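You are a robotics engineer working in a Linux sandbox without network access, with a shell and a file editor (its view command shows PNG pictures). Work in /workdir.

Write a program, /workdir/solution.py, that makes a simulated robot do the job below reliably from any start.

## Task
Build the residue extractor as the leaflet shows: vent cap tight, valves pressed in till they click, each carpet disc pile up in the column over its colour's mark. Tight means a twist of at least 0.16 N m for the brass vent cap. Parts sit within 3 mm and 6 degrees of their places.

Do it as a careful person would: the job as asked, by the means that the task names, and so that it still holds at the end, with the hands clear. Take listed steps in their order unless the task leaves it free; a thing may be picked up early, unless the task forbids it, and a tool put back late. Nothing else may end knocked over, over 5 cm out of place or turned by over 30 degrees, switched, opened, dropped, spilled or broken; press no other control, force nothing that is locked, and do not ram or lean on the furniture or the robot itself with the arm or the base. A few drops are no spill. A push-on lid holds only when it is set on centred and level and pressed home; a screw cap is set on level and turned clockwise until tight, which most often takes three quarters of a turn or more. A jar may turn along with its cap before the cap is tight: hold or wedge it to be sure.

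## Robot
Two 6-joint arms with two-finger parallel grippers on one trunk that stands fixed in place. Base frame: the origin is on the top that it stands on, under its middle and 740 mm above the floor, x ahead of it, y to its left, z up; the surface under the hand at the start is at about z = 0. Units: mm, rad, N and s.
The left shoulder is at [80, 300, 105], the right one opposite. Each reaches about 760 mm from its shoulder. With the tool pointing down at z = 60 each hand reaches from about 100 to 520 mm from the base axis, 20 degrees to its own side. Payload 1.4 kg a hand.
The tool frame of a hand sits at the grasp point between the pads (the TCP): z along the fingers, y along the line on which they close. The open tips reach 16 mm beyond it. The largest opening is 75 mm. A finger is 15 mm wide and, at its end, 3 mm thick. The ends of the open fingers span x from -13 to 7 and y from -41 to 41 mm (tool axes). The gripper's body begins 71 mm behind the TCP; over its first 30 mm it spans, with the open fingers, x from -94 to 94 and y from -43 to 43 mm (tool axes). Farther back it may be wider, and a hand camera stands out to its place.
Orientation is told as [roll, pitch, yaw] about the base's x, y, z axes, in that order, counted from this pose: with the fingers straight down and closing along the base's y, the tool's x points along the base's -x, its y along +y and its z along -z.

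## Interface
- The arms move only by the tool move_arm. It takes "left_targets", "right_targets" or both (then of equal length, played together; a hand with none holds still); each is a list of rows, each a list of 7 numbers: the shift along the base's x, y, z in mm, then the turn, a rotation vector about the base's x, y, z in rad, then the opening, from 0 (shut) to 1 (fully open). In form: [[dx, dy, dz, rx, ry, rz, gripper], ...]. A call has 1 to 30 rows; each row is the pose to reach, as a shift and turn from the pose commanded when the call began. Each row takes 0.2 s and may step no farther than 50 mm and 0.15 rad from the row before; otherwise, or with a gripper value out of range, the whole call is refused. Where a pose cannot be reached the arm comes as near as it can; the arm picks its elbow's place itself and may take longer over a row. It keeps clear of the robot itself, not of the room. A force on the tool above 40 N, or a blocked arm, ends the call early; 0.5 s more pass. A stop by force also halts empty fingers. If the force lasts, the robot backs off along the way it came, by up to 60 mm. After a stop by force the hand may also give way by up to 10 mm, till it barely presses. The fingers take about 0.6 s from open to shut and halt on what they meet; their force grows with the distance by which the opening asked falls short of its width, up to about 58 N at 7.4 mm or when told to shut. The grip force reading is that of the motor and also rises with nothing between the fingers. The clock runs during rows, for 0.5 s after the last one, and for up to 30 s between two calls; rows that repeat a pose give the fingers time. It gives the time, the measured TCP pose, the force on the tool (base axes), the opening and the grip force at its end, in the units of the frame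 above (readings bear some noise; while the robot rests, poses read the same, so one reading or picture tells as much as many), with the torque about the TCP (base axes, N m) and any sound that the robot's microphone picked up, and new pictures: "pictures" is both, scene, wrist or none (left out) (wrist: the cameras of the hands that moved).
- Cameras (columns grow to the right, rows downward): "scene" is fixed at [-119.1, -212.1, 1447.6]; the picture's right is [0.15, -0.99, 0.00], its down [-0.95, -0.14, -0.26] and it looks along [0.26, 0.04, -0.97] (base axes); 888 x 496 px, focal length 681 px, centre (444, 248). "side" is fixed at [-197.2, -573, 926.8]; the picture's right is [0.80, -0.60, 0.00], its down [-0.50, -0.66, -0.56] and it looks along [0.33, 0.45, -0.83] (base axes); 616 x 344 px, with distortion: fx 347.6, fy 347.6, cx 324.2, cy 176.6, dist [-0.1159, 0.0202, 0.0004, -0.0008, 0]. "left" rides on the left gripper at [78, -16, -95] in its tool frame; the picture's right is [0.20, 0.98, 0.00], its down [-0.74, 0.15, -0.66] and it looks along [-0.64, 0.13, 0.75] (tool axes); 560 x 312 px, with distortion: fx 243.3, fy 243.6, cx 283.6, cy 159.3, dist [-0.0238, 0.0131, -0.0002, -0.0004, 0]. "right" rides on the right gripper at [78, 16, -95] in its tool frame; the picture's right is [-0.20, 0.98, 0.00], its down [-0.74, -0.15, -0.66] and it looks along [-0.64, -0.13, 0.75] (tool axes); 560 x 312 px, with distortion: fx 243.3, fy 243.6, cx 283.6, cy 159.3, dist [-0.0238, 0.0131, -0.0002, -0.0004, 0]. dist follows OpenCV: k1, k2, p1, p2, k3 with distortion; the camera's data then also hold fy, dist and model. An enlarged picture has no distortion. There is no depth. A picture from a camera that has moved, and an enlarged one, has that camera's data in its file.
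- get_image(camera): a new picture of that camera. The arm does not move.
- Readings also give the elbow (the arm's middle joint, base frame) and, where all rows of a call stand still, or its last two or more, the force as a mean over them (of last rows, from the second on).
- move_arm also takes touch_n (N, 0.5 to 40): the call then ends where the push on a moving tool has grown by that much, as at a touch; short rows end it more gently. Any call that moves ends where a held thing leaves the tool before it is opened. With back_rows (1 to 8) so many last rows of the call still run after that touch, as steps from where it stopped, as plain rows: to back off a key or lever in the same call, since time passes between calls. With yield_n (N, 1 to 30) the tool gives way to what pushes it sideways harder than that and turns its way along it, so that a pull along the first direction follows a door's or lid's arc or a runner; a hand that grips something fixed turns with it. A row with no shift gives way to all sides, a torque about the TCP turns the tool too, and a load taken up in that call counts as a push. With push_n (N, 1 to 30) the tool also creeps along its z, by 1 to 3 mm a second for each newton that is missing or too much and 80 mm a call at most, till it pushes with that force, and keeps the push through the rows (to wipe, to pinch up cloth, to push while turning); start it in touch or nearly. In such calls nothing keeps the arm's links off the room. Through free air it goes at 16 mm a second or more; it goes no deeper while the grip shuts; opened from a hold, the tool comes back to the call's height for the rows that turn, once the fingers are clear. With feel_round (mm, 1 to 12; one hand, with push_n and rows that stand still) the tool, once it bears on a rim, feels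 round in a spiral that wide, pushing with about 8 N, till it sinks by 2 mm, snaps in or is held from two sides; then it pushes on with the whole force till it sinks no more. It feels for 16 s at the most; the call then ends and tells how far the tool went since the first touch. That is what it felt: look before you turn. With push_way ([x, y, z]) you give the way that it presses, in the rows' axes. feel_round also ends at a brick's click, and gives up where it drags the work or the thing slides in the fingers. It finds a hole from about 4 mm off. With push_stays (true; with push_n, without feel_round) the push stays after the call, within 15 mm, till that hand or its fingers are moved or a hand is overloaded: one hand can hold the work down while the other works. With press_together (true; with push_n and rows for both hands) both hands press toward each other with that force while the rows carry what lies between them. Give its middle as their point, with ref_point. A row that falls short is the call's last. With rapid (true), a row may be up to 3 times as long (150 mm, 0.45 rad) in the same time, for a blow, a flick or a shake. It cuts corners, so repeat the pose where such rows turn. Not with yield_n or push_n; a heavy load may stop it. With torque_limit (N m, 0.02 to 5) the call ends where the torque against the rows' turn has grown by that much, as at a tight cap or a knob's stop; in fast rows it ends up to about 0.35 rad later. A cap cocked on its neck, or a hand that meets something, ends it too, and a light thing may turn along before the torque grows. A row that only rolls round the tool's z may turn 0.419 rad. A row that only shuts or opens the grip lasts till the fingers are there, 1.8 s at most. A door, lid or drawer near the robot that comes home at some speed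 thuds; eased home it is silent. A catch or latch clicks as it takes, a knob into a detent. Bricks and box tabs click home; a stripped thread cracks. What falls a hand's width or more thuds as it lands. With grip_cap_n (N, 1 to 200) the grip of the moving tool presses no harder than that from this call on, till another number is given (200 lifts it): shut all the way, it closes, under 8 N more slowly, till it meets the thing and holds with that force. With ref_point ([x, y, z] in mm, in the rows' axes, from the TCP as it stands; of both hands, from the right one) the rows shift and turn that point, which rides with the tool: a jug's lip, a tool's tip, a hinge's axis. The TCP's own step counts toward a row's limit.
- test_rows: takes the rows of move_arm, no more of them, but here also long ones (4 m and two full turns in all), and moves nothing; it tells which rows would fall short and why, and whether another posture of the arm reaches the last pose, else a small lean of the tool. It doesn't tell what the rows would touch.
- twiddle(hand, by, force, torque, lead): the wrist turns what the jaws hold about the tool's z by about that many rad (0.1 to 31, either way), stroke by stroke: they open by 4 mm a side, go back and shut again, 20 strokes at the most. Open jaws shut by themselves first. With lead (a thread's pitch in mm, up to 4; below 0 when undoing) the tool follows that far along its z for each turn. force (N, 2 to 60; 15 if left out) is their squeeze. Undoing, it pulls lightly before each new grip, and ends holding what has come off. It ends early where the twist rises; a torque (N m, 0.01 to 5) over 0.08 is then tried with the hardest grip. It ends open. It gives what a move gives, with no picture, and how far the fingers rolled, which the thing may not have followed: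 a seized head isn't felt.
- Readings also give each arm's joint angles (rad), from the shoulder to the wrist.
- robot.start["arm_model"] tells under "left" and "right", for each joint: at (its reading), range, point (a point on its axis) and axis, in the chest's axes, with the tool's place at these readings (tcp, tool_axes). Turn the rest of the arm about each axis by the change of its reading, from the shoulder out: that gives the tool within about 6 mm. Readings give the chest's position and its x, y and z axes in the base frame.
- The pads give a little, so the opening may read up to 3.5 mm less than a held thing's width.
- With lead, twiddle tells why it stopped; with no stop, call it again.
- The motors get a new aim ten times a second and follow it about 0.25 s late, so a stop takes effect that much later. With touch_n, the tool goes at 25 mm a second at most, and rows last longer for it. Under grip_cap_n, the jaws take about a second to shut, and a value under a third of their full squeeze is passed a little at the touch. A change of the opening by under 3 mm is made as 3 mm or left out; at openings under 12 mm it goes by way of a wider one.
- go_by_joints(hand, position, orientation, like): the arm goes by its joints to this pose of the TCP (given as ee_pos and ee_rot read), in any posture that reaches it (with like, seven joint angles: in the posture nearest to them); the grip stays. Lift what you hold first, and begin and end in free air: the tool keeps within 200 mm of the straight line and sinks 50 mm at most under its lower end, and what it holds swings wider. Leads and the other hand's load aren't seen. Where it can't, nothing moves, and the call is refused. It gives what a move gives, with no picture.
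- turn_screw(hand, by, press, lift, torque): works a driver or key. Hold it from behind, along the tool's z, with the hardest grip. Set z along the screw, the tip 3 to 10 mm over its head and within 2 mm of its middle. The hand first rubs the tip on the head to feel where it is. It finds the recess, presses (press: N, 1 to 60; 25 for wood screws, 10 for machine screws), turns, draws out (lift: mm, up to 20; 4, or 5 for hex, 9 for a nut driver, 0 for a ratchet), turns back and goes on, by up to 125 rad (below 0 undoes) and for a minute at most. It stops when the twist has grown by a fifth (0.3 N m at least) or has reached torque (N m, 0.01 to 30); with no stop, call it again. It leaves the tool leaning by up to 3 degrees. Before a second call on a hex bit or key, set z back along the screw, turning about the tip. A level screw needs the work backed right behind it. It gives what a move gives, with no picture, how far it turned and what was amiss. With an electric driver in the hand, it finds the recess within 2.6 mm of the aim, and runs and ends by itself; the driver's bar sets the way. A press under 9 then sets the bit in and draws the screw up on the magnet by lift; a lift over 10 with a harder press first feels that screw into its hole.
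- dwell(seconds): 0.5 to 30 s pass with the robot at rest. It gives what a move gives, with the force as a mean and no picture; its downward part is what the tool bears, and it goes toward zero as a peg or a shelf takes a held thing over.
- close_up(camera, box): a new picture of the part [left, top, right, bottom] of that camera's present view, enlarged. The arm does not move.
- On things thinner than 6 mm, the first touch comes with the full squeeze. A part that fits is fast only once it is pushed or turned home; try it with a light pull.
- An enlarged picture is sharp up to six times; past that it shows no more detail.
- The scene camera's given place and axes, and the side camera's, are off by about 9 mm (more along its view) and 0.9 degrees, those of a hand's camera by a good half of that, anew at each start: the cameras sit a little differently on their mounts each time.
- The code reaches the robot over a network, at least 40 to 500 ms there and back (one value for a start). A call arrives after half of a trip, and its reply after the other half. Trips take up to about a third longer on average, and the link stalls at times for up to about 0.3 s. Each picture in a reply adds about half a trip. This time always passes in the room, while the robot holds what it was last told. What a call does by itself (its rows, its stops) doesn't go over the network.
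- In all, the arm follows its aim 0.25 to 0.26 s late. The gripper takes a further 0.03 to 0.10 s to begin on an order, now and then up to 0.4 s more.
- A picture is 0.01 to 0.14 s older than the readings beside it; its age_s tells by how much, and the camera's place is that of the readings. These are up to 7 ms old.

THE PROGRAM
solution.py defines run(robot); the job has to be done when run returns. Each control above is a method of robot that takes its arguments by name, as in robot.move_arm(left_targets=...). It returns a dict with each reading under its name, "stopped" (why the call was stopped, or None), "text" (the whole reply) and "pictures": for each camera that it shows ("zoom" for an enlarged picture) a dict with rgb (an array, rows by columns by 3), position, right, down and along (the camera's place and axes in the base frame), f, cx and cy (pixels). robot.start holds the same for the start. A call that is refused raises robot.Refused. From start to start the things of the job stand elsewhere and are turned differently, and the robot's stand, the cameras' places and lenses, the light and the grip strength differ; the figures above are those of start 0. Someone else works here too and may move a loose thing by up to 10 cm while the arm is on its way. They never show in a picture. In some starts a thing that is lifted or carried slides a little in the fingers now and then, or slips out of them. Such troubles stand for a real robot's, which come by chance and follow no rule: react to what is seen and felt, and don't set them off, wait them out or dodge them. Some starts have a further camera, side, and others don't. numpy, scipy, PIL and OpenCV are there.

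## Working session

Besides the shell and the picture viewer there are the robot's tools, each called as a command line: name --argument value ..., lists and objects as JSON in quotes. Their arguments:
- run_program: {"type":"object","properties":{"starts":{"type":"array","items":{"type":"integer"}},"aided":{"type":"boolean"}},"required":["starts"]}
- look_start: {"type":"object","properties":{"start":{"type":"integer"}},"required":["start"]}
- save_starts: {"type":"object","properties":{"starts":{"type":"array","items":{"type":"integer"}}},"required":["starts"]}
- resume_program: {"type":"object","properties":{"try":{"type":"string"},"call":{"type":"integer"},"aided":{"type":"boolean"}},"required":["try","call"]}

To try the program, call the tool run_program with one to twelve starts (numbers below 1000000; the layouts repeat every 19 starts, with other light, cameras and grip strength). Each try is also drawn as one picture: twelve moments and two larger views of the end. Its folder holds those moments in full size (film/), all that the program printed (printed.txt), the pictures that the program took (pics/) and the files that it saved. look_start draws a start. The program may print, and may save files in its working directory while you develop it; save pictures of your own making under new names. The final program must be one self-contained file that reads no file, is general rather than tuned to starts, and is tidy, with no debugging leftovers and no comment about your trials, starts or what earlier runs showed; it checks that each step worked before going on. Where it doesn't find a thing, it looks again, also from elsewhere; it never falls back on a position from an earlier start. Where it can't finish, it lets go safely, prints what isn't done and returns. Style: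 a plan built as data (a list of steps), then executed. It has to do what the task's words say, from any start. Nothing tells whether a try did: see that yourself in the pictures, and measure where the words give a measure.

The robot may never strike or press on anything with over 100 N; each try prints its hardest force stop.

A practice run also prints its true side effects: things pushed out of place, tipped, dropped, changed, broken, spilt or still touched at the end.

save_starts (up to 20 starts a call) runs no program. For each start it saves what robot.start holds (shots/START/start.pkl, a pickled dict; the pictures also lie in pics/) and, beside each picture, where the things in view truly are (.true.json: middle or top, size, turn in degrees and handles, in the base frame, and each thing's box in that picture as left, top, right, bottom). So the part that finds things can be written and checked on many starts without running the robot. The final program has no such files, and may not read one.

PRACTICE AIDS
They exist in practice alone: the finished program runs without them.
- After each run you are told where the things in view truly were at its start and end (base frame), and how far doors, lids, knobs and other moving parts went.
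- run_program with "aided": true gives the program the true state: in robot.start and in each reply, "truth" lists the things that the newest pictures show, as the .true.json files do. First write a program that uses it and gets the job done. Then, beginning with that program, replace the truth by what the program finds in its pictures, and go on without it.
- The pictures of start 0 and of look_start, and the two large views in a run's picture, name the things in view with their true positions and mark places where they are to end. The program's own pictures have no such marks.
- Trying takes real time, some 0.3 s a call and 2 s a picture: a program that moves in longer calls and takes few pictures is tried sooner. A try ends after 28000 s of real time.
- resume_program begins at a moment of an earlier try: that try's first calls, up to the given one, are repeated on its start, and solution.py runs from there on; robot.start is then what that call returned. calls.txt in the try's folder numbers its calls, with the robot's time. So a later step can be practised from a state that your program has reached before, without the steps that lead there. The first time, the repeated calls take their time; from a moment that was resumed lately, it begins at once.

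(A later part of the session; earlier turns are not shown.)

```bash
cd /workdir; cat src/p9_cell.py src/p12_work.py
```

```text
# -------------------------------------------------------------- the work cell

LEAST_MERIT = {"vial": 0.33, "base": 0.36, "plate": 0.36, "strip": 0.45, "lid": 0.35}
DOUBT = np.array([4.0, 4.0, 4.0, 0.04, 0.04, 0.04])
ON_TABLE = [3, 3, 0.25, 0.015, 0.015, 0.08]
IN_FINGERS = [1.2, 0.4, 1.2, 0.015, 0.05, 0.015]


class Thing(Node):
    """A part or a fixture on the table, and the directions from which it has been seen."""

    def __init__(self, estimator, kind, pose, sigmas):
        self.kind, self.sights, self.misses, self.visits, self.pile = kind, [], 0, 0, None
        super().__init__(estimator, pose, sigmas, None, self.shape.middle)

    @property
    def shape(self):
        return SHAPES[self.kind]

    @property
    def solids(self):
        return self.shape.solids.moved(self.pose)

    @property
    def points(self):
        return carry(self.pose, self.shape.balls[:, :3])

    @property
    def small(self):
        return self.kind in RESTING_TILTS

    @property
    def held(self):
        return isinstance(self.parent, Wrist)

    @property
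    def confirmed(self):
        """Whether it was put where it is, or has been seen from two sides, once from near by."""
        return bool(self.parent) or any(angle_between(a, b) > 0.3 and min(norm(a), norm(b)) < 560
                                        for a, b in itertools.combinations(self.sights, 2))

    @property
    def suspect(self):
        """Whether it may be an illusion, since two looks from near by have not borne it out."""
        return self.visits >= 2 and not self.confirmed


class Cell:
    """The robot, its cameras and what is known of the things around it."""

    def __init__(self, robot):
        self.robot, self.filter, self.room, self.sounds, self.clock = robot, Filter(), Room(), "", 0.0
        self.things = [Thing(self.filter, "foot", frame(arm_root(side) * [1, 1, 0]), [0.6] * 3 + [0.003] * 3)
                       for side in SIDES.values()]
        self.hands = [Hand(self, name) for name in SIDES]
        self.lenses = {hand.name: hand.lens for hand in self.hands}
        self.fixed = [name for name in ("scene", "side") if name in robot.start["pictures"]]
        for name in self.fixed:
            picture = robot.start["pictures"][name]
            self.lenses[name] = View(picture, Node(self.filter, camera_pose(picture), [7, 7, 10] + [0.012] * 3))
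        for lens in self.lenses.values():
            lens.camera.white = table_white(lens, self.blockers(lens))
        for hand in self.hands:
            balls = np.vstack([arm_balls(hand.side, hand.joints, hand.opening), np.r_[arm_root(hand.side), 200]])
            self.room.widen(balls, balls[:, 3])
            hand.take_aim()

    def other(self, hand):
        return self.hands[1 - self.hands.index(hand)]

    def all_of(self, *kinds):
        return [thing for thing in self.things if thing.kind in kinds]

    def call(self, name, **arguments):
        try:
            reply = getattr(self.robot, name)(**arguments)
        except self.robot.Refused as refusal:
            raise Trouble(f"{name} was refused: {refusal}") from None
        self.sounds += "".join(line for line in reply["text"].splitlines() if line.startswith("heard"))
        self.clock = reply.get("time_s", self.clock)
        for hand in self.hands:
            if hand.name + "_ee_pos" in reply:
                hand.read(reply)
        return reply

    def heard_click(self):
        return bool(re.search("snap|click", self.sounds))

    def picture(self, name, box=None):
        if box is None:
            return View(self.call("get_image", camera=name)["pictures"][name], self.lenses[name].camera)
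        reply = self.call("close_up", camera=name, box=[float(edge) for edge in box])
        return View(reply["pictures"]["zoom"], self.lenses[name].camera)

    def zoom(self, name, points, margin=0.0):
        """A picture enlarged to hold the points and a margin (mm) around them."""
        lens = self.lenses[name]
        pixels = np.clip(lens.project(points)[0], 0, lens.size)
        pad = margin * lens.scale(np.mean(points, 0))
        share = np.clip(((np.ptp(pixels, axis=0) + 2 * pad) / lens.size).max(), 0.18, 1)
        half = lens.size * share / 2
        middle = np.clip((pixels.min(0) + pixels.max(0)) / 2, half, lens.size - half)
        box = np.clip(np.r_[middle - half, middle + half], 0, np.tile(lens.size, 2))
        return self.picture(name, box if share < 0.85 else None)

    def blockers(self, view, but=(), slack=0.0):
        """The solids that may stand between a camera and some things."""
        groups = [STAND.pick(STAND.heights(view.eye[None]).max(0)[:, 0] > 100).grown(slack / 2)]
        groups += [thing.solids.grown(0.3) for thing in self.things if thing not in but]
        for hand in self.hands:
            if hand.camera is view.camera:
                groups += [hand.fingers_at(hand.pose), ball_solids(link_balls(joint_frames(hand.side, hand.joints))[:9])]
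            else:
                groups.append(hand.solids_at(hand.joints).grown(slack))
        return Solids.join(groups)

    def share_in_sight(self, view, thing):
        """How much of a thing's outline a view has in sight."""
        whole = Trace(view, thing.shape, thing.pose, NOTHING, 2.0, 100, cropped=False)
        seen = view.inside(whole.pixels) & ~self.blockers(view, [thing]).hide(whole.points, view.eye)
        return seen.sum() / max(len(whole), 20)

    def fit(self, view, thing, doubt=0.0, shift=0.0):
        prior = self.filter.relation(thing, view.camera, thing.centre)[1] + np.diag(np.square(doubt * DOUBT))
        return fit_shape(view, thing.shape, thing.pose @ frame((shift, 0, 0)), prior, self.blockers(view, [thing]))

    def miscounted(self, view, thing, merit):
        """Moves a loose lid or rack on by one of its like stations if it fits clearly better there."""
        if thing.kind not in ("lid", "rack") or isinstance(thing.parent, Thing) or merit > 0.62:
            return False
        best, shift = max((self.fit(view, thing, 1.0, shift).merit, shift) for shift in (-PITCH, PITCH))
        if best < max(merit + 0.1, 0.5):
            return False
        thing.put(thing.pose @ frame((shift, 0, 0)), IN_FINGERS if thing.held else ON_TABLE, thing.parent)
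        return True

    def convinces(self, view, thing, fit, least):
        if fit.merit < max(least, LEAST_MERIT.get(thing.kind, 0.4)) or fit.surprise > 45:
            return False
        if thing.kind == "disc":
            return fit.count >= 15 and all(colour_checks(view, thing.shape, fit.pose, self.blockers(view, [thing])))
        return fit.count >= 25

    def overrules(self, view, thing, wide, near):
        """Whether a wider search has found a thing clearly better, and elsewhere in the picture."""
        if (wide.merit < max(near.merit + (0.15 if near.merit > 0.5 else 0.07), 0.44)
                or thing.held and thing.small and not view.camera.parent):
            return False
        blockers = self.blockers(view, [thing])
        if thing.kind in COLOURFUL and not all(colour_checks(view, thing.shape, wide.pose, blockers)):
            return False
        apart = Trace(view, thing.shape, wide.pose, blockers).offset(near.pose @ inverse(wide.pose))
        return ((thing.small or wide.weakest > 0.35 and wide.count >= 60)
                and (apart > 0.7 or near.merit < 0.4 < wide.merit - 0.2))

    def observe(self, view, thing, least=0.0):
        """Fits a thing in a view. A convincing fit goes into the filter, and its merit is returned.
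        If a wider search overrules it, the filter was too sure of itself."""
        near, wide = self.fit(view, thing), self.fit(view, thing, 1.0)
        if self.miscounted(view, thing, wide.merit):
            near = wide = self.fit(view, thing, 1.0)
        fit = wide if self.overrules(view, thing, wide, near) else near
        if not self.convinces(view, thing, fit, least if wide.merit < least else 0.0):
            return 0.0
        if fit is wide:
            self.filter.loosen(thing.slot, np.minimum(thing.sigmas, DOUBT))
            if view.camera.parent:
                view.camera.parent.loosen()
        self.filter.absorb(thing, view.camera, thing.shape, fit)
        thing.sights = thing.sights[-12:] + [view.eye - thing.centre]
        return fit.merit

    def take_bearings(self, view):
        """Corrects a camera by the large things in its view: all at once, then the clearest first."""
        shares = {thing: self.share_in_sight(view, thing) for thing in self.things
                  if not thing.small and not thing.held}
        order = sorted((thing for thing in shares if shares[thing] > 0.3),
                       key=lambda thing: (thing.kind in ("foot", "strip", "leaflet"), -shares[thing]))
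        if len(order) > 1:
            group, anchor = Group(order), order[0]
            prior = self.filter.relation(anchor, view.camera, carry(anchor.pose, group.middle))[1]
            if np.trace(prior[:3, :3]) > 16:
                fit = fit_shape(view, group, anchor.pose, 1.5 * prior, self.blockers(view, order), 5)
                if fit.merit > 0.25 and fit.count > 50:
                    self.filter.absorb(anchor, view.camera, group, fit, 3.0)
        return [thing for thing in order if self.observe(view, thing)]

    def find_fingers(self, hand, view):
        """Corrects the mount of a hand's camera by where it sees the fingers."""
        shape = finger_shape(round(hand.opening, 1))
        prior = self.filter.relation(hand.wrist, hand.camera, carry(hand.pose, shape.middle))[1]
        fit = fit_shape(view, shape, hand.pose, prior, NOTHING)
        if fit.support > 0.6:
            self.filter.absorb(hand.wrist, hand.camera, shape, fit)

    def travel(self, hand, goal, opening=None, ceiling=0.0):
        """Takes the arm through free air to the given joint angles."""
        width = hand.opening if hand.load else max(hand.opening, opening or 0)
        way = Space(self, hand, ceiling=ceiling).route(hand.joints, goal, width, hand.load_balls)
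        if way is None:
            raise Trouble(f"no free path for the {hand.name} arm")
        hand.expect(goal)
        hand.take_aim()
        if opening is not None:
            hand.grip = opening
        path = [hand.joints]
        for joints in way:
            path += list(spaced(path[-1], joints, 0.11))
            path.insert(-1, joints + 0.25 * (path[-2] - joints))
        hand.glide(path[1:] or [goal])

    def parking(self, hand, swivel=None):
        """The folded posture that is turned outward as far as asked, or else till it is well clear
        of the extractor as that will stand; in either case no farther than the walls allow."""
        def balls(angle):
            return arm_balls(hand.side, folded(hand.side * angle), FULL_OPENING)

        if swivel is None:
            towers = [TOWER.moved(base.pose) for base in self.all_of("base")]
            swivel = next((angle for angle in np.arange(PARKED, 1.35, 0.1)
                           if all(tower.clearance(balls(angle), 99) > 55 for tower in towers)), PARKED)
        return folded(hand.side * next((angle for angle in np.arange(swivel, -0.6, -0.1)
                                        if self.room.clearance(balls(angle)) > 25), -0.5))

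    def park(self, hand, swivel=None):
        """Folds an arm away; if it cannot be, the other one goes out of its way first."""
        goal, other = self.parking(hand, swivel), self.other(hand)
        if np.abs(hand.joints - goal).max() > 0.11:
            try:
                self.travel(hand, goal, ceiling=PARTS_HEIGHT)
            except Trouble:
                self.travel(other, self.parking(other), ceiling=PARTS_HEIGHT)
                self.travel(hand, goal, ceiling=PARTS_HEIGHT)

    def face(self, hand, targets, preference=from_above, postures=()):
        """Takes a hand to where its camera sees most of some points, and tells whether it could."""
        space, point = Space(self, hand, ceiling=PARTS_HEIGHT, postures=postures), targets.mean(0)
        other = self.other(hand)
        screens = Solids.join([STAND, other.solids_at([*postures, other.joints][0])] + [
            thing.solids for thing in self.things if not thing.small or norm(thing.centre[:2] - point[:2]) > 25])
        joints, eyes, costs = vantages(hand, point)
        costs = costs + preference(joints, (eyes - point) / norm(eyes - point, axis=1, keepdims=True))
        found = []
        for index in np.argsort(costs)[:400]:
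            if costs[index] == math.inf or len(found) > 2 and costs[index] > sorted(found)[2][0]:
                break
            hidden = screens.hide(targets + unit(eyes[index] - point) * 3, eyes[index]).mean()
            if hidden < 0.7 and space.clearance(joints[index], FULL_OPENING) > 20:
                found.append((costs[index] + 3 * hidden, index))
        for _, index in sorted(found)[:3]:
            if Space(self, hand, ceiling=PARTS_HEIGHT).route(hand.joints, joints[index], FULL_OPENING):
                with hand.trying(tool_pose(hand.side, joints[index])):
                    self.travel(hand, joints[index], FULL_OPENING, PARTS_HEIGHT)
                return True
        return False
# ------------------------------------------------------------ handling the parts

SQUEEZES = {"rack": 45, "lid": 50, "valve": 55, "disc": 10}
SLIDE = [2.0, 0.1, 2.0, 0.005, 0.06, 0.005]


class Porter:
    """Picks parts up and sets them down, and gets the hands out of trouble."""

    def __init__(self, scout):
        self.scout, self.cell, self.source = scout, scout.cell, None

    def look(self, names, things, points, margin=12.0):
        """Fits things in enlarged pictures of some points, and returns those that were seen."""
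        views = [self.cell.zoom(name, points, margin) for name in names]
        return {thing for view in views for thing in things if self.cell.observe(view, thing)}

    def reach(self, hand, thing, grip, stance):
        """Brings the open fingers down around a part, and returns its pose as the grip takes it."""
        cell, grip = self.cell, replace(grip, pose=inverse(stance.part) @ stance.tool)
        cell.park(cell.other(hand))
        cell.travel(hand, solve_joints(hand.side, stance.above), stance.opening)
        if thing.parent:
            cell.take_bearings(cell.picture(hand.name))
            self.look([hand.name], [thing.parent, thing], thing.points, 25)
        else:
            self.scout.recheck(hand, thing)
        part = turned_like(thing.kind, thing.pose, stance.part)
        change = twist_between(stance.part, part, thing.centre)
        stance = replace(stance, tool=part @ grip.pose)
        if thing not in cell.things or norm(change[:3]) > 20 or norm(change[3:]) > 0.3:
            raise Trouble(f"the {thing.kind} is no longer where it was")
        if crowding(Space(cell, hand, [thing]), stance, 0.0) == math.inf:
            raise Trouble(f"there is no room for the fingers at the {thing.kind}")
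        hand.glide(hand.line(stance.above, shifted(stance.tool, UP * np.clip(7 - stance.over_table, 0, 4))))
        return self.centre_on(hand, thing, grip, part)

    def centre_on(self, hand, thing, grip, part):
        """Steers the fingers, which are around a part already, to their exact place on it."""
        def miss():
            place = hand.pose[:3, 3]
            return place, twist_between(hand.pose, turned_like(thing.kind, thing.pose, part) @ grip.pose, place)

        for _ in range(3):
            points = thing.points if thing.small else carry(hand.pose, [(0, 45, 25), (0, -45, 25), (0, 0, -10)])
            if thing not in self.look([hand.name], [thing], points):
                self.look([hand.name], [thing], points, 40)
            shift = miss()[1][:3]
            if norm(shift) > 20 or abs(shift @ hand.pose[:3, 1]) > (hand.opening - grip.width) / 2 + 3:
                raise Trouble(f"the fingers have missed the {thing.kind}")
            if hand.steer(miss, np.diag([1.2, 1.2, 1.0, 25, 25, 25])) and norm(shift) < 7:
                break
        return turned_like(thing.kind, thing.pose, part)

    def pinch(self, hand, thing, grip, squeeze):
        hand.set_fingers(0, squeeze)
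        if not -5 < hand.opening - grip.width < 3:
            raise Trouble(f"the fingers did not close on the {thing.kind} as they should")

    def pick(self, trip):
        hand, thing, grip = trip.hand, trip.thing, trip.grip
        part = self.reach(hand, thing, grip, trip.take)
        self.pinch(hand, thing, grip, SQUEEZES.get(thing.kind, 20))
        local, self.source = inverse(hand.pose) @ part, None if thing.parent else part
        hold, across = carry(local, grip.point), local[:3, :3] @ grip.pose[:3, 1]
        centring = np.r_[0, -hold[1], 0, rotation_vector(swing(across, [0, 1, 0]))]
        thing.put(hand.pose @ nudged(local, centring, hold), IN_FINGERS, hand.wrist)
        hand.load, hand.load_width = thing, grip.width
        hand.glide(hand.line(shifted(hand.pose, UP * trip.take.rise)), hold=1)

    def bring(self, hand, stance):
        """Carries the load to above a stance, and allows for its having slid on the way."""
        self.cell.travel(hand, solve_joints(hand.side, stance.above))
        if hand.opening < hand.load_width - 6:
            raise Trouble(f"the {hand.load.kind} has slipped out of the fingers")
        self.cell.filter.loosen(hand.load.slot, SLIDE)

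    def move_load(self, hand, goal, **options):
        """Moves the load in a straight line to a pose."""
        tool = turned_like(hand.load.kind, goal, hand.load.pose) @ inverse(hand.load.local)
        hand.glide(hand.line(tool, step=6.0), **options)

    def let_go(self, hand, stance):
        hand.set_fingers(stance.opening)
        hand.load, hand.load_width = None, 0.0

    def withdraw(self, hand, rise):
        """Raises the hand straight up, though no farther than the arm reaches."""
        while rise > 16 and joint_room(solve_joints(hand.side, shifted(hand.pose, UP * rise))) < -0.1:
            rise -= 4
        hand.glide(hand.line(shifted(hand.pose, UP * rise)), hold=2)

    def set_down(self, hand, stance):
        cell, thing = self.cell, hand.load
        self.bring(hand, stance)
        cell.take_bearings(cell.picture(hand.name))
        self.look([hand.name], [thing], thing.points)
        self.move_load(hand, shifted(stance.part, -UP), free=False)
        self.let_go(hand, stance)
        thing.put(*settled(thing))
        self.withdraw(hand, stance.rise)
        self.scout.confirm(hand.name, thing, SURE_MERIT)

    def set_aside(self, hand):
        """Puts the load back or on a free place, held as it is; failing that, lets go just over one."""
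        cell, thing = self.cell, hand.load
        cell.park(cell.other(hand))
        grip, space = Grip(inverse(thing.local), hand.load_width), Space(cell, hand)
        places = [(poses, prices) for _, poses, prices in shelves(cell, thing.kind)]
        if self.source is not None:
            places.append((equivalents(thing.kind, self.source), 0.3))
        depth = max(FINGER_TIP, (hand.load_balls[:, 2] + hand.load_balls[:, 3]).max())
        hanging = [turn(2, yaw) @ frame(UP * depth, FINGERS_DOWN) @ thing.local for yaw in np.arange(0, 6.2, 0.524)]
        anyhow = [(shifted(np.array(hanging), spot), 0.0) for spot in free_spots(cell, thing.kind)]
        for options, height in ((places, 0), (places, 8), (places, 20), (anyhow, 3), (anyhow, 30)):
            berths = [Berth(space, [grip], shifted(poses, UP * height), prices, gaps=(6.0, 3.0))
                      for poses, prices in options]
            stances = [berth.stance(0) for berth in sorted(berths, key=lambda berth: berth.costs[0])[:20]]
            for stance in sorted((each for each in stances if each.cost < math.inf), key=lambda each: each.cost)[:6]:
                stance = stance.raised(space, hand.load_balls)
                if space.route(hand.joints, solve_joints(hand.side, stance.above), grip.width, hand.load_balls):
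                    with hand.trying(stance.tool):
                        return self.set_down(hand, stance)
        raise Trouble(f"there is no place to put the {thing.kind} down")

    def back_off(self, hand):
        """Raises a hand till it and its load are clear of everything."""
        rise = Space(self.cell, hand).headroom(hand.pose, hand.opening, hand.load_balls)
        if rise:
            hand.glide(hand.line(shifted(hand.pose, UP * rise)), free=False)

    def write_off(self, hand):
        """Notes that the load is gone, most likely to somewhere under the hand."""
        thing, hand.load, hand.load_width = hand.load, None, 0.0
        thing.put(*settled(thing))
        self.scout.forget(thing)
        self.scout.doubt(thing.centre, 80)

    def recover(self, failures=0):
        """Leaves both hands empty and parked. The more often that has failed, the less choosy it is."""
        for hand in self.cell.hands:
            hand.take_aim()
            hand.wrist.loosen()
            if hand.pose[2, 3] < PARTS_HEIGHT:
                self.scout.doubt(hand.pose[:3, 3], 40)
            if hand.load:
                hand.set_fingers(0 if failures < 4 else hand.load_width + 12)
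            if hand.load and (hand.grip or hand.opening < max(hand.load_width - 6, 2)):
                self.write_off(hand)
            if not hand.load and hand.grip == 0:
                hand.set_fingers(hand.opening + 12)
            if failures == 2:
                hand.glide(spaced(hand.joints, hand.joints - np.eye(6)[1] * 0.15, 0.03), free=False)
            self.back_off(hand)
        for hand in self.cell.hands:
            if hand.load:
                self.set_aside(hand)
        for hand in self.cell.hands * 2:
            with suppress(Trouble):
                self.cell.park(hand)


def settled(thing):
    """The pose in which a part would come to rest on the table under it, and its sigmas."""
    pose, place = thing.pose, thing.centre * [1, 1, 0]
    tilt = min(RESTING_TILTS.get(thing.kind, (0,)),
               key=lambda tilt: abs(tilt - math.degrees(angle_between(pose[:3, 2], UP))))
    x, y, _ = pose[:3, 2 if tilt % 180 else 0]
    return shifted(resting(thing.kind, tilt, math.atan2(y, x)), place), ON_TABLE
```

```bash
cd /workdir; cat src/p11_carry.py src/p3_parts.py
```

```text
# ------------------------------------------------------ planning grips and carries

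@dataclass(frozen=True)
class Hold:
    """A place on an upright axis of a part where the pads can bear, and how the tool may lean there.

    With a corner (mm), the pads bear that far off their middle, toward their lower edge.
    """
    width: float
    span: tuple
    heights: tuple
    leans: range
    depths: tuple = (12.5, 9.0)
    spins: tuple = (0,)
    aside: float = 0.0
    cost: float = 0.0
    corner: float = 0.0


HOLDS = {
    "cap": [Hold(27.4, (0, 15), (10,), range(-144, 150, 8)), Hold(27.4, (0, 15), (5,), range(112, 250, 8))],
    "vial": [Hold(22, (0, 56), (50, 45), range(-136, 140, 8)),
             Hold(22, (0, 56), (30, 12), range(-136, 140, 16), (9.0,), cost=1.0)],
    "valve": [Hold(19, (11, 34), (27, 23), range(-136, 140, 8)),
              Hold(19, (11, 34), (31, 15), range(-136, 140, 16), (9.0,), cost=1.5)],
    "column": [Hold(28.8, (54.6, CUP_RIM), (60.5,), range(-136, 140, 8)),
               Hold(19, (19, 47), (38, 26), range(-136, 140, 16), (9.0,), cost=1.5)],
    "disc": [Hold(19.5, (0, 13), (10, 7), range(-144, 150, 8), (13.5, 11.5)),
             Hold(19.5, (0, 13), (11.5,), range(-52, 54, 8), (14.5,), cost=3.0, corner=5.0),
             Hold(20.9, (0, 13), (4.5, 2.5), range(112, 250, 8), (13.5, 11.5))],
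    "rack": [Hold(5.6, (30, 61.7), (53,), range(-32, 48, 8), (9.0,), spins=(90,)),
             Hold(26.8, (30, 61.7), (53,), range(-32, 48, 8), (9.0,), cost=0.6)],
    "lid": [Hold(27.6, (LID_PLATE, LID_RIDGE), (22.5, 24.5), range(-32, 48, 8), (12.5, 10.5)),
            Hold(15.6, (LID_RIDGE, PORT_TOP), (36.5,), range(-56, 60, 8), (12.5,), (45, 90, 135, 225, 270, 315), 20, 2.0)],
}
STEADY_TILTS = {"valve": (90,), "column": (82,), "vial": (0, 90), "disc": (0, 90), "cap": (0, 90)}
TRIP_COST, MOST_TRIPS, LIFT = 1.5, 3, 30.0
SKEWS = (0.25, -0.25, 0.48, -0.48)


@dataclass
class Grip:
    """The tool's pose in the frame of the part that it holds, and the point between the pads."""
    pose: np.ndarray
    width: float
    point: tuple = (0, 0, 0)
    cost: float = 0.0

    @property
    def lean(self):
        return angle_between(self.pose[:3, 2], -UP)

    @property
    def lever(self):
        """How far the wrist is from the part's axis."""
        return norm(carry(self.pose, np.negative(LINKS[5]) - LINKS[3])[:2])

    @property
    def tips(self):
        """How far the shut fingers, where they lie close to the part's axis, stay above its foot."""
        balls = carry_balls(self.pose, finger_balls(round(self.width)))
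        return lowest_point(balls[np.argsort(norm(balls[:, :2], axis=1))[:24]])

    def askew(self, angle):
        """The tool's pose with the pads at an angle to the part's axis; the part turns as they shut."""
        return nudged(self.pose, np.array([0, 0, 0, angle, 0, 0]), np.array(self.point)) if angle else self.pose

    def load(self, thing):
        return carry_balls(inverse(self.pose), thing.shape.balls)


def pad_contact(tool, hold):
    """The length of the held axis that lies on the pads, allowing for a miss."""
    x, _, z = carry(inverse(tool), np.outer(np.arange(*hold.span, 0.5), UP) + [hold.aside, 0, 0]).T
    return min(0.5 * np.sum((z + dz < FINGER_TIP) & (z + dz > -8) & (x + dx < FINGER_FRONT)
                            & (x + dx > np.maximum(finger_back(z + dz), -13)))
               for dx, dz in ((1.2, 0), (-1.2, 0), (0, 1.2)))


@lru_cache(maxsize=None)
def grips_of(kind):
    grips, solids = [], SHAPES[kind].solids
    for hold in HOLDS[kind]:
        for height, spin, lean, depth in itertools.product(hold.heights, hold.spins, hold.leans, hold.depths):
            point = (hold.aside, 0, height)
            pad = (max(-3, (FINGER_FRONT + finger_back(depth)) / 2) + hold.corner * np.sign(lean), 0, depth)
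            tool = (frame(point) @ turn(2, math.radians(spin)) @ turn(1, -math.radians(lean))
                    @ frame(axes=FINGERS_DOWN) @ inverse(frame(pad)))
            body = np.vstack([finger_balls(round(hold.width + 8)), palm_balls(1), palm_balls(-1)])
            contact = pad_contact(tool, hold)
            if contact >= (1 if hold.corner else 3.5) and solids.clearance(carry_balls(tool, body)) > 1:
                grips.append(Grip(tool, hold.width, point, hold.cost + 0.08 * max(0, 12 - contact)))
    return grips


def equivalents(kind, pose):
    """The poses in which a part fills the same place; of a lying one, some have their y level."""
    if kind not in RESTING_TILTS:
        return pose @ np.array([turn(2, 0), turn(2, np.pi)])
    if abs(pose[2, 2]) < 0.97:
        pose = pose @ turn(2, math.atan2(pose[2, 1], pose[2, 0]))
    spins = range(0, 360, 15) if abs(pose[2, 2]) > 0.5 else (0, 15, 165, 180, 195, 345)
    return pose @ np.array([turn(2, math.radians(spin)) for spin in spins])


def turned_like(kind, pose, model):
    """Among the poses that fill the same place as a part's, the one turned most like a model."""
    if kind in RESTING_TILTS:
        return frame(pose[:3, 3], swing(model[:3, 2], pose[:3, 2]) @ model[:3, :3])
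    return pose if pose[:3, 0] @ model[:3, 0] > 0 else pose @ turn(2, np.pi)


@dataclass
class Stance:
    """The tool at a part, the height from which it comes down, and the fingers' opening."""
    cost: float = math.inf
    tool: np.ndarray = None
    part: np.ndarray = None
    rise: float = 0.0
    opening: float = 0.0

    @property
    def above(self):
        return shifted(self.tool, UP * self.rise)

    @property
    def over_table(self):
        return lowest_point(carry_balls(self.tool, finger_balls(round(self.opening))))

    def raised(self, space, load=None):
        return replace(self, rise=space.headroom(self.tool, self.opening, load, self.rise))


class Berth:
    """The ways in which one arm can hold a part at a place, and come straight up off it.

    The place is a list of poses, any of which will do at its price. The cost
    of a grip is a lower bound until its stance has been worked out. Fine work wants a bent elbow.
    """

    def __init__(self, space, grips, poses, prices=0.0, rise=LIFT, gaps=(8.0, 4.0), push=0.0, skew=0.0, fine=False):
        self.space, self.grips, self.poses, self.rise, self.push = space, grips, poses, rise, push
        self.gaps = np.add(gaps, 10 * abs(skew))
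        self.tools = poses @ np.array([grip.askew(skew) for grip in grips])[:, None]
        joints, above = (solve_joints(space.side, shifted(self.tools, UP * height)) for height in (0, rise))
        self.rough = np.maximum(posture_cost(space.hand, joints), posture_cost(space.hand, above))
        self.rough += prices + space.hand.wariness(self.tools) + 12 * fine * np.fmax(0, 1.05 - joints[..., 2])
        fingers = finger_balls(round(grips[-1].width + 2 * gaps[-1])) + [0, 0, 0, 0.8]
        balls = np.vstack([fingers[:20], fingers[fingers[:, 0] < -70], palm_balls(space.side) + [0, 0, 0, 2]])
        lowest = (self.tools[..., 2, :3] @ balls[:, :3].T - balls[:, 3]).min(-1) + self.tools[..., 2, 3]
        self.rough[(lowest < 0) | (np.abs(above - joints).max(-1) > 1.0)] = math.inf
        self.costs, self.stances = self.rough.min(1), {}

    def stance(self, index):
        if index not in self.stances:
            best = Stance()
            for pose in np.argsort(self.rough[index])[:40]:
                for rank, gap in enumerate(self.gaps):
                    cost = self.rough[index, pose] + 0.5 * rank
                    if cost < best.cost - 0.15:
                        stance = Stance(cost, self.tools[index, pose], self.poses[pose], self.rise,
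                                        self.grips[index].width + 2 * gap)
                        stance.cost += 2.5 * self.is_cramped(stance) + 2.0 * self.is_screened(stance)
                        stance.cost += 3.0 * crowding(self.space, stance)
                        best = stance if stance.cost < best.cost else best
            self.stances[index], self.costs[index] = best, best.cost
        return self.stances[index]

    def is_screened(self, stance):
        """Whether something stands between the hovering hand's camera and the part."""
        eye = carry(stance.above, self.space.hand.camera.local[:3, 3])
        return self.space.solids.hide(carry(stance.tool, [(0, 0, 6.0)]), eye)[0]

    def is_cramped(self, stance):
        """Whether the aim for the downward push would lie beyond a stop or in the robot's body."""
        if not self.push:
            return False
        joints = solve_joints(self.space.side, stance.tool)
        aim = joints + self.space.hand.bias(joints, -UP * self.push, carry(inverse(stance.tool), stance.part[:3, 3]))
        return joint_room(aim) < 0 or self.space.gaps(aim, stance.opening)[2] < 4

    def ban(self, index):
        self.stances[index], self.costs[index] = Stance(), math.inf


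def crowding(space, stance, least=0.8):
    """From 0 with ample room around the way down to 1 or more with none; infinite if it is blocked.
    Close to the robot's body, whose outline is only roughly known, the robot has the last word."""
    path = solve_joints(space.side, np.array([shifted(stance.tool, UP * height)
                                              for height in (0, *spaced([0], [stance.rise], 12)[:, 0])]))
    if joint_room(path).min() < 0 or stance.over_table < 2 * least - 0.9:
        return math.inf
    room, body = 9.0, math.inf
    for joints in path:
        things, floor, own, other, walls = space.gaps(joints, stance.opening, limit=16.0, floor=False)
        room, body = min(room, things, floor, other, walls), min(body, own)
        if room < least or body < -BODY_DOUBT:
            return math.inf
    tightness = max(1 - room / 9, (9 - body) / 14) ** 2
    return tightness + (space.hand.objection(path[::-1], stance.opening) if body < 16 else 0.0)


def free_spots(cell, kind, count=10, away=()):
    """Places on the bare table, among the known things, at which a part can be set down."""
    solids = Solids.join([STAND] + [thing.solids for thing in cell.things if not thing.held])
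    spots = SPOTS[norm(SPOTS - [280, 0, 0], axis=1) < 560]
    room = np.min([solids.heights(spots + UP * z).max(0).min(0) for z in (4, 40)], axis=0) - SHAPES[kind].radius
    known = ConvexHull([thing.centre[:2] for thing in cell.things]).equations
    outside = np.maximum(0, (spots[:, :2] @ known[:, :2].T + known[:, 2]).max(1))
    costs = np.abs(spots - [280, 0, 0]) @ [1 / 300, 1 / 250, 0] - np.minimum(room, 50) / 25 + outside / 40
    costs[(room < 10) | (outside > 90)] = math.inf
    for point in away:
        costs[norm(spots[:, :2] - point[:2], axis=1) < 90 + SHAPES[kind].radius] = math.inf
    found = []
    while len(found) < count and costs.min() < math.inf:
        found.append(spots[np.argmin(costs)])
        costs[norm(spots - found[-1], axis=1) < 70] = math.inf
    return found


def shelves(cell, kind, away=()):
    """Where a part can be left on the table: how it rests, and poses and prices for letting go."""
    found = []
    for spot, tilt in itertools.product(free_spots(cell, kind, away=away), STEADY_TILTS.get(kind, (0,))):
        leans, risk = (0, -5, 5, -10, 10) if tilt else (0,), 0.6 if tilt and kind in ("disc", "cap", "vial") else 0.0
        for yaw in np.arange(8 if tilt else 1 if kind in RESTING_TILTS else 4) * np.pi / 4:
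            poses = [equivalents(kind, shifted(resting(kind, tilt + lean, yaw), spot)) for lean in leans]
            found.append((poses[0], np.vstack(poses), np.repeat(np.abs(leans) / 12 + risk, len(poses[0]))))
    return found


@dataclass
class Trip:
    """One hand's trip with a part, which ends at its goal or, short of that, on the table."""
    hand: Hand
    thing: Thing
    grip: Grip
    take: Stance
    put: Stance
    final: bool


class Relay:
    """Finds how the hands get one of some like parts to a goal, if need be by way of the table.

    The goal makes berths of a space and the grips; without one, any free place will do.
    """

    def __init__(self, cell, things, goal=None, away=()):
        self.cell, self.things, self.goal, self.away = cell, things, goal, away
        self.kind, self.grips = things[0].kind, grips_of(things[0].kind)
        self.spaces = [self.space(hand, things if len(things) == 1 else ()) for hand in cell.hands]
        self.puts = [[goal(space, self.grips)] if goal else [] for space in self.spaces]
        self.sources, self.takes = [], [[], []]
        self.add_sources(0.0)

    def space(self, hand, without):
        return Space(self.cell, hand, without, postures=[self.cell.parking(self.cell.other(hand))])

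    def add_sources(self, skew):
        for thing in self.things:
            self.sources.insert(0, thing)
            for hand, takes in zip(self.cell.hands, self.takes):
                takes.insert(0, Berth(self.space(hand, [thing]), self.grips, equivalents(self.kind, thing.pose),
                                      4 * abs(skew), skew=skew))

    def first_trip(self):
        """Tries the direct ways, then those by the table, then, in a tight place, taking a slender part askew."""
        cost, trip = self.search() if self.goal else (math.inf, None)
        if cost > TRIP_COST + 3.5:
            for rests, poses, prices in shelves(self.cell, self.kind, self.away):
                for space, takes, puts in zip(self.spaces, self.takes, self.puts):
                    takes.append(Berth(space, self.grips, rests))
                    puts.append(Berth(space, self.grips, poses, prices, gaps=(6.0, 3.0)))
            cost, trip = self.search()
        if (not trip or trip.take.cost > 2.2) and self.kind in ("vial", "valve", "column") and not self.things[0].parent:
            for skew in SKEWS:
                self.add_sources(skew)
            cost, trip = self.search()
        return trip

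    def cheapest(self):
        """The cheapest legs by the costs known so far, each as hand, grip and two berths."""
        takes, puts = (np.array([[berth.costs for berth in row] for row in rows]) for rows in (self.takes, self.puts))
        sources, goals = len(self.sources), 1 if self.goal else puts.shape[1]
        reached = np.r_[np.zeros(sources), np.full(takes.shape[1] - sources, math.inf)]
        trail = []
        for _ in range(MOST_TRIPS if self.goal else 1):
            held = reached[:, None] + takes
            total = held.min(1, keepdims=True) + puts + [grip.cost + TRIP_COST for grip in self.grips]
            reached = np.r_[np.full(sources, math.inf), total.min((0, 2))[goals:]]
            trail.append((held, total))
        del trail[1 + int(np.argmin([total[:, :goals].min() for _, total in trail])):]
        place = int(np.argmin(trail[-1][1].min((0, 2))[:goals]))
        cost, legs = trail[-1][1][:, place].min(), []
        for held, total in reversed(trail) if cost < math.inf else ():
            hand, grip = np.unravel_index(np.argmin(total[:, place]), total[:, place].shape)
            origin = int(np.argmin(held[hand, :, grip]))
            legs.insert(0, (hand, grip, self.takes[hand][origin], self.puts[hand][place]))
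            place = origin - sources + goals
        return cost, legs

    def search(self):
        """The cost of the best relay that holds up to a closer check, and its first trip."""
        best, detours = (math.inf, None), 0
        for _ in range(5000):
            bound, legs = self.cheapest() if self.puts[0] else (math.inf, [])
            cost = sum(TRIP_COST + self.grips[grip].cost + take.stance(grip).cost + put.stance(grip).cost
                       for _, grip, take, put in legs) if legs else math.inf
            best = min(best, (cost, legs), key=lambda item: item[0])
            if best[0] > bound + 0.3:
                continue
            if not best[1] or detours > 10:
                break
            side, index, take, put = best[1][0]
            trip = self.trip(side, index, take, put, bool(self.goal) and len(best[1]) == 1)
            blocked = self.blocked_berth(trip, take, put)
            if not blocked:
                return best[0], trip
            blocked.ban(index)
            best, detours = (math.inf, None), detours + 1
        return math.inf, None

    def trip(self, side, index, take, put, final):
        thing, grip = self.sources[self.takes[side].index(take)], self.grips[index]
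        stances = [berth.stance(index).raised(take.space, grip.load(thing)) for berth in (take, put)]
        return Trip(self.cell.hands[side], thing, grip, *stances, final)

    def blocked_berth(self, trip, take, put):
        """The berth, if any, to which there is no path through the air."""
        hand, load = trip.hand, trip.grip.load(trip.thing)
        start, end = (solve_joints(hand.side, stance.above) for stance in (trip.take, trip.put))
        if self.space(hand, ()).route(hand.joints, start, max(hand.opening, trip.take.opening)) is None:
            return take
        return put if take.space.route(start, end, trip.grip.width, load) is None else None
# ------------------------------------------------------------------- parts
# A part's frame lies in the middle of its underside, z up as it is installed.

STATIONS, PITCH = (-60, -20, 20, 60), 40
SLAB, DECK = 7.9, 16.2
TANK_RIM = 88.0
STUB = (140.0, 0.0, 92.7)
RACK_FLOOR, RACK_RIM = 3.7, 25.7
LID_LIP, LID_PLATE, LID_RIDGE, PORT_TOP = 7.9, 13.9, 28.2, 41.0
VALVE_SPIGOT, VALVE_TOP = 11.0, 34.0
CUP_FLOOR, CUP_RIM = 58.1, 67.0

TINTS = {"blue": (0.58, 0.66, 1), "yellow": (1, 0.81, 0.38), "red": (1, 0.48, 0.46), "green": (0.75, 1, 0.71),
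         "teal": (0.4, 0.98, 1), "tan": (1, 0.86, 0.65), "orange": (1, 0.46, 0.2), "grey": (1, 1, 1)}
PILES = ("blue", "yellow", "red", "green")
NEUTRAL = ("white", "grey", "dark")


def base_shape():
    shape = Shape().block((-104, 165), (-67.5, 43.3), (0, DECK))
    shape.block((96.2, 158), (-19.4, 19.4), (DECK, 50.5)).box((105, 150), (-38, -19), (DECK, 57.3))
    shape.frame_of_box((-96, 96), (-37, 37), (DECK, TANK_RIM))
    shape.rectangle((-90, 90), (-31, 31), TANK_RIM)
    for sign in (-1, 1):
        shape.box((-96, 96), (31 * sign, 37 * sign), (DECK, TANK_RIM))
        shape.box((90 * sign, 96 * sign), (-37, 37), (DECK, TANK_RIM))
    for x in STATIONS:
        shape.rectangle((x - 13.1, x + 13.1), (-62.1, -43.9), DECK)
        shape.flat_patch(tuple(TINTS) + NEUTRAL, (x - 9, x + 9), (-59, -48), DECK)
    shape.flat_patch(("dark", "grey"), (85, 160), (-64, -46), DECK)
    return shape.turned((6.6, 50.5), (6.6, 81.3), (3.8, 81.3), (3.8, STUB[2]), at=STUB[:2])


def rack_shape():
    shape = Shape().block((-88.9, 88.9), (-29.8, 29.8), (0, RACK_FLOOR))
    shape.block((-2.8, 2.8), (-13.4, 13.4), (RACK_FLOOR, 62))
    for x in STATIONS:
        shape.turned((14.7, RACK_FLOOR), (14.7, RACK_RIM), at=(x, 0))
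        shape.rings((14.7, RACK_FLOOR), (14.3, RACK_RIM), (11.4, RACK_RIM), at=(x, 0))
    return shape.flat_patch(("orange", "red"), (-82, 82), (-24, 24), RACK_FLOOR)


def lid_shape():
    shape = Shape().block((-95.9, 95.9), (-36.9, 36.9), (LID_LIP, LID_PLATE))
    shape.block((-83.4, 83.4), (-13.8, 13.8), (LID_PLATE, LID_RIDGE))
    shape.box((-89, 89), (-30, 30), (0, LID_LIP)).rectangle((-89, 89), (-30, 30), 0)
    for x in STATIONS:
        shape.turned((7.8, LID_RIDGE), (7.8, PORT_TOP), at=(x, 0))
        shape.rings((7.8, LID_RIDGE), (7.7, PORT_TOP - 0.3), (5.3, PORT_TOP), at=(x, 0))
    return shape.flat_patch(("white",), (-90, 90), (-31, 31), LID_PLATE)


def valve_shape():
    shape = Shape().turned((3.9, 1.5), (3.9, VALVE_SPIGOT), (9.4, VALVE_SPIGOT), (9.5, VALVE_TOP))
    shape.round_patch(("teal",), (9.5, 15), (9.5, 22), (9.5, 29))
    shape.round_patch(("teal",), (7, VALVE_TOP), facing=1).round_patch(("teal",), (7, VALVE_SPIGOT), facing=-1)
    return shape.rings((2.6, 0), (9.4, VALVE_SPIGOT), (9.6, 19), (9.5, VALVE_TOP), (4.9, VALVE_TOP))


def column_shape():
    shape = Shape().turned((3.4, 1), (3.4, 13), (9.5, 19), (9.5, 47.4), (14.4, 54.6), (14.4, CUP_RIM))
    shape.round_patch(("tan",), (9.5, 26), (9.5, 33)).round_patch(NEUTRAL, (14.4, 59), (14.4, 63))
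    shape.round_patch(("white", "grey"), (12.8, CUP_RIM), facing=1)
    return shape.rings((3, 0), (9.5, 21.3), (9.5, 37.5), (14.4, CUP_FLOOR), (14.4, CUP_RIM), (11.2, CUP_RIM))


def vial_shape():
    shape = Shape().turned((11, 0), (11, 36.4), opaque=False).turned((11, 36.4), (11, 47.5))
    shape.turned((11, 47.5), (11, 56), opaque=False)
    shape.round_patch(NEUTRAL, (11, 12), (11, 24), (11, 42)).round_patch(NEUTRAL, (4, 56), (8, 56), facing=1)
    return shape.rings((11, 0), (11, 36.4), (11, 47.5), (11, 56))


def disc_shape():
    shape = Shape(0.65).turned((10.5, 0), (10.5, 3), (9.7, 3), (9.7, 12)).box((-6, 6), (-6, 6), (12, 13), opaque=False)
    shape.round_patch(PILES, (3, 12), (6.5, 12), facing=1)
    shape.round_patch(PILES + ("tan", "dark"), (9.7, 6), (9.7, 9.5))
    shape.round_patch(("tan",), (3, 0), (7, 0), facing=-1)
    return shape.rings((9.7, 3)).rim(10.5, 0, -1).rim(10.5, 3, 1).rim(9.4, 12, 1)


def cap_shape():
    shape = Shape().turned((13.7, 0), (13.6, 16.6))
    brass = ("yellow", "tan", "orange")
    shape.round_patch(brass, (6, 16.6), (11, 16.6), facing=1).round_patch(brass, (13.7, 4), (13.7, 10))
    shape.round_patch(brass, (9, 0), (12, 0), facing=-1)
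    return shape.rings((13.7, 0), (13.7, 12.9), (13.5, 16.6), (10.5, 0), (5, 0))


def plate_shape():
    shape = Shape().block((-102.6, 102.6), (-50.2, 50.2), (0, SLAB))
    for at in itertools.product((-81, -27, 27, 81), (-28.2, 28.2)):
        shape.turned((8.8, SLAB), (8.8, 20.9), at=at).rings((8.8, 20.9), (4.4, 20.9), at=at)
    return shape.flat_patch(("dark",), (-95, 95), (-12, 12), SLAB)


def strip_shape():
    shape = Shape().block((-102.6, 102.6), (-22.4, 22.4), (0, SLAB))
    for x in (-81, -27, 27, 81):
        shape.turned((7.9, SLAB), (7.9, 16.5), at=(x, 0)).rings((7.9, 16.5), at=(x, 0))
    return shape.flat_patch(("dark", "grey"), (-96, 96), (-17, 17), SLAB)


def leaflet_shape():
    """A board that leans back from its lower edge, with all that may be behind it."""
    board, shape = turn(1, -np.pi / 3), Shape()
    for corners in ([(300, 214), (0, 214), (0, -214), (300, -214)], [(96, 203), (96, -203)], [(7, 0), (272, 0)],
                    [(184, 203), (184, -203)], [(11, -17), (11, -184), (80, -184), (80, -17), (11, -17)]):
        shape.line(*carry(board, [(v, u, 0) for v, u in corners]))
    shape.flat_patch(("white", "grey", "tan"), (15, 85), (150, 195), 0, board)
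    shape.flat_patch(("dark",), (14, 34), (-178, -150), 0, board)
    return shape.bulk([(x, y, z) for x, z in ((1, 0), (153, 264), (165, 264), (165, 0)) for y in (-215, 215)])


def foot_shape():
    shape = Shape().box((-35, 35), (-100, 100), (0, 2)).line((35, -92, 1), (35, 92, 1))
    for sign in (-1, 1):
        shape.line((-28, 100 * sign, 1), (27, 100 * sign, 1))
    for at in itertools.product((-20, 20), (-90, -50, 50, 90)):
        shape.rings((2.8, 2), at=at)
    return shape


SHAPES = {"base": base_shape(), "rack": rack_shape(), "lid": lid_shape(), "valve": valve_shape(),
          "column": column_shape(), "vial": vial_shape(), "disc": disc_shape(), "cap": cap_shape(),
          "plate": plate_shape(), "strip": strip_shape(), "leaflet": leaflet_shape(),
          "foot": foot_shape()}
TOWER = Shape().box((-100, 100), (-25, 25), (0, 205)).solids
```

```bash
cd /workdir; grep "PICK\|TROUBLE\|=====" runs/033_start304/out.txt | cut -c1-170 | sed -n 14,70p; echo; grep "PICK\|TROUBLE\|=====" runs/033_start321/out.txt | cut -c1-170 | tail -32 | head -20
```

```text
[644 698s] ===== put the lid on cpu 85.21
[644 698s]   PICK right lid@[444,-275,20] final lean 8 h 22.50 cost 0.13 0.06
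[680 748s] ===== set valve 1 into its port cpu 89.78
[706 748s]   PICK right valve@[175,-36,10] final lean 48 h 23 cost 0.09 1.90
[745 807s] ===== set valve 2 into its port cpu 93.44
[745 807s]   PICK left valve@[154,97,9] final lean 88 h 27 cost 0.25 2.58
[797 878s] ===== set valve 3 into its port cpu 97.57
[876 878s]   PICK left valve@[316,65,9] to T[ 400.  -143.     9.5]z[-0. -1.  0.] lean 128 h 27 cost 0.10 0.07
[897 924s] ===== set valve 3 into its port cpu 105.88
[897 924s]   PICK right valve@[401,-158,9] final lean 56 h 27 cost 0.24 0.96
[943 988s] ===== set valve 4 into its port cpu 109.36
[1124 988s]   PICK left valve@[246,34,10] to T[260.  263.    9.5]z[0. 1. 0.] lean 104 h 15 cost 1.46 0.08
[1143 1035s] ===== set valve 4 into its port cpu 116.74
[1143 1035s]   PICK left valve@[258,283,10] final lean 56 h 27 cost 0.12 1.07
[1194 1092s] ===== put column 1 into its valve cpu 119.59
[1194 1092s]   PICK right column@[219,34,33] final lean 32 h 60.50 cost 0.00 0.00
[1203 1106s]   TROUBLE the column is no longer where it was
[1203 1106s] ===== put column 1 into its valve cpu 121.64
[1278 1170s]   PICK left column@[492,257,33] final lean 32 h 60.50 cost 0.00 0.00
[1314 1210s] ===== put column 2 into its valve cpu 138.96
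[1314 1210s]   PICK right column@[94,114,33] final lean 32 h 60.50 cost 0.00 0.05
[1356 1262s] ===== put column 3 into its valve cpu 141.87
[1356 1262s]   PICK left column@[404,257,33] final lean 40 h 60.50 cost 0.00 0.05
[1392 1313s] ===== put column 4 into its valve cpu 144.34
[1650 1313s]   TROUBLE no way was found to bring a column to its place
[1650 1313s] ===== put column 4 into its valve cpu 150.01
[1861 1360s]   TROUBLE no way was found to bring a column to its place
[1861 1360s] ===== put column 4 into its valve cpu 155.61
[2062 1388s]   TROUBLE no way was found to bring a column to its place
[2062 1388s] ===== put column 4 into its valve cpu 161.83
[2257 1418s]   TROUBLE no way was found to bring a column to its place
[2257 1418s] ===== put column 4 into its valve cpu 167.95
[2458 1447s]   TROUBLE no way was found to bring a column to its place
[2458 1447s] ===== put column 4 into its valve cpu 173.53
[2653 1476s]   TROUBLE no way was found to bring a column to its place
[2653 1476s] ===== put column 4 into its valve cpu 179.15
[2853 1504s]   TROUBLE no way was found to bring a column to its place
[2853 1504s] ===== put column 4 into its valve cpu 184.65
[3048 1533s]   TROUBLE no way was found to bring a column to its place
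[3048 1533s] ===== put column 4 into its valve cpu 190.27
[3249 1561s]   TROUBLE no way was found to bring a column to its place
[3249 1561s] ===== put column 4 into its valve cpu 196.03
[3449 1590s]   TROUBLE no way was found to bring a column to its place
[3449 1590s] ===== put column 4 into its valve cpu 201.85
[3655 1619s]   TROUBLE no way was found to bring a column to its place
[3655 1619s] ===== put column 4 into its valve cpu 207.30
[3851 1648s]   TROUBLE no way was found to bring a column to its place
[3851 1648s] ===== put column 4 into its valve cpu 212.72

[1312 1616s]   PICK right disc@[636,-540,6] final lean 40 h 10 cost 0.06 2.27
[1366 1685s] ===== put the yellow disc into its column cpu 183.58
[1366 1685s]   PICK right disc@[487,-474,6] final lean 24 h 10 cost 0.00 1.84
[1410 1745s] ===== put the red disc into its column cpu 187.16
[1410 1745s]   PICK right disc@[460,-396,6] final lean 24 h 10 cost 0.06 1.96
[1461 1812s] ===== put the green disc into its column cpu 190.89
[1461 1812s]   PICK right disc@[725,-336,14] final lean 52 h 11.50 cost 1.95 0.34
[1469 1836s]   TROUBLE the right arm did not get where it was sent
[1469 1836s] ===== put the green disc into its column cpu 195.18
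[1477 1850s]   PICK right disc@[725,-336,14] final lean 52 h 11.50 cost 3.52 0.34
[1491 1873s]   TROUBLE the fingers did not close on the disc as they should
[1491 1873s] ===== put the green disc into its column cpu 199.10
[1506 1894s]   TROUBLE no way was found to bring a disc to its place
[1506 1894s] ===== put the green disc into its column cpu 205.03
[1514 1914s]   TROUBLE no way was found to bring a disc to its place
[1514 1914s] ===== put the green disc into its column cpu 208.91
[1522 1932s]   TROUBLE no way was found to bring a disc to its place
[1522 1932s] ===== put the green disc into its column cpu 213.04
[1530 1951s]   TROUBLE no way was found to bring a disc to its place
[1530 1951s] ===== put the green disc into its column cpu 216.93
```

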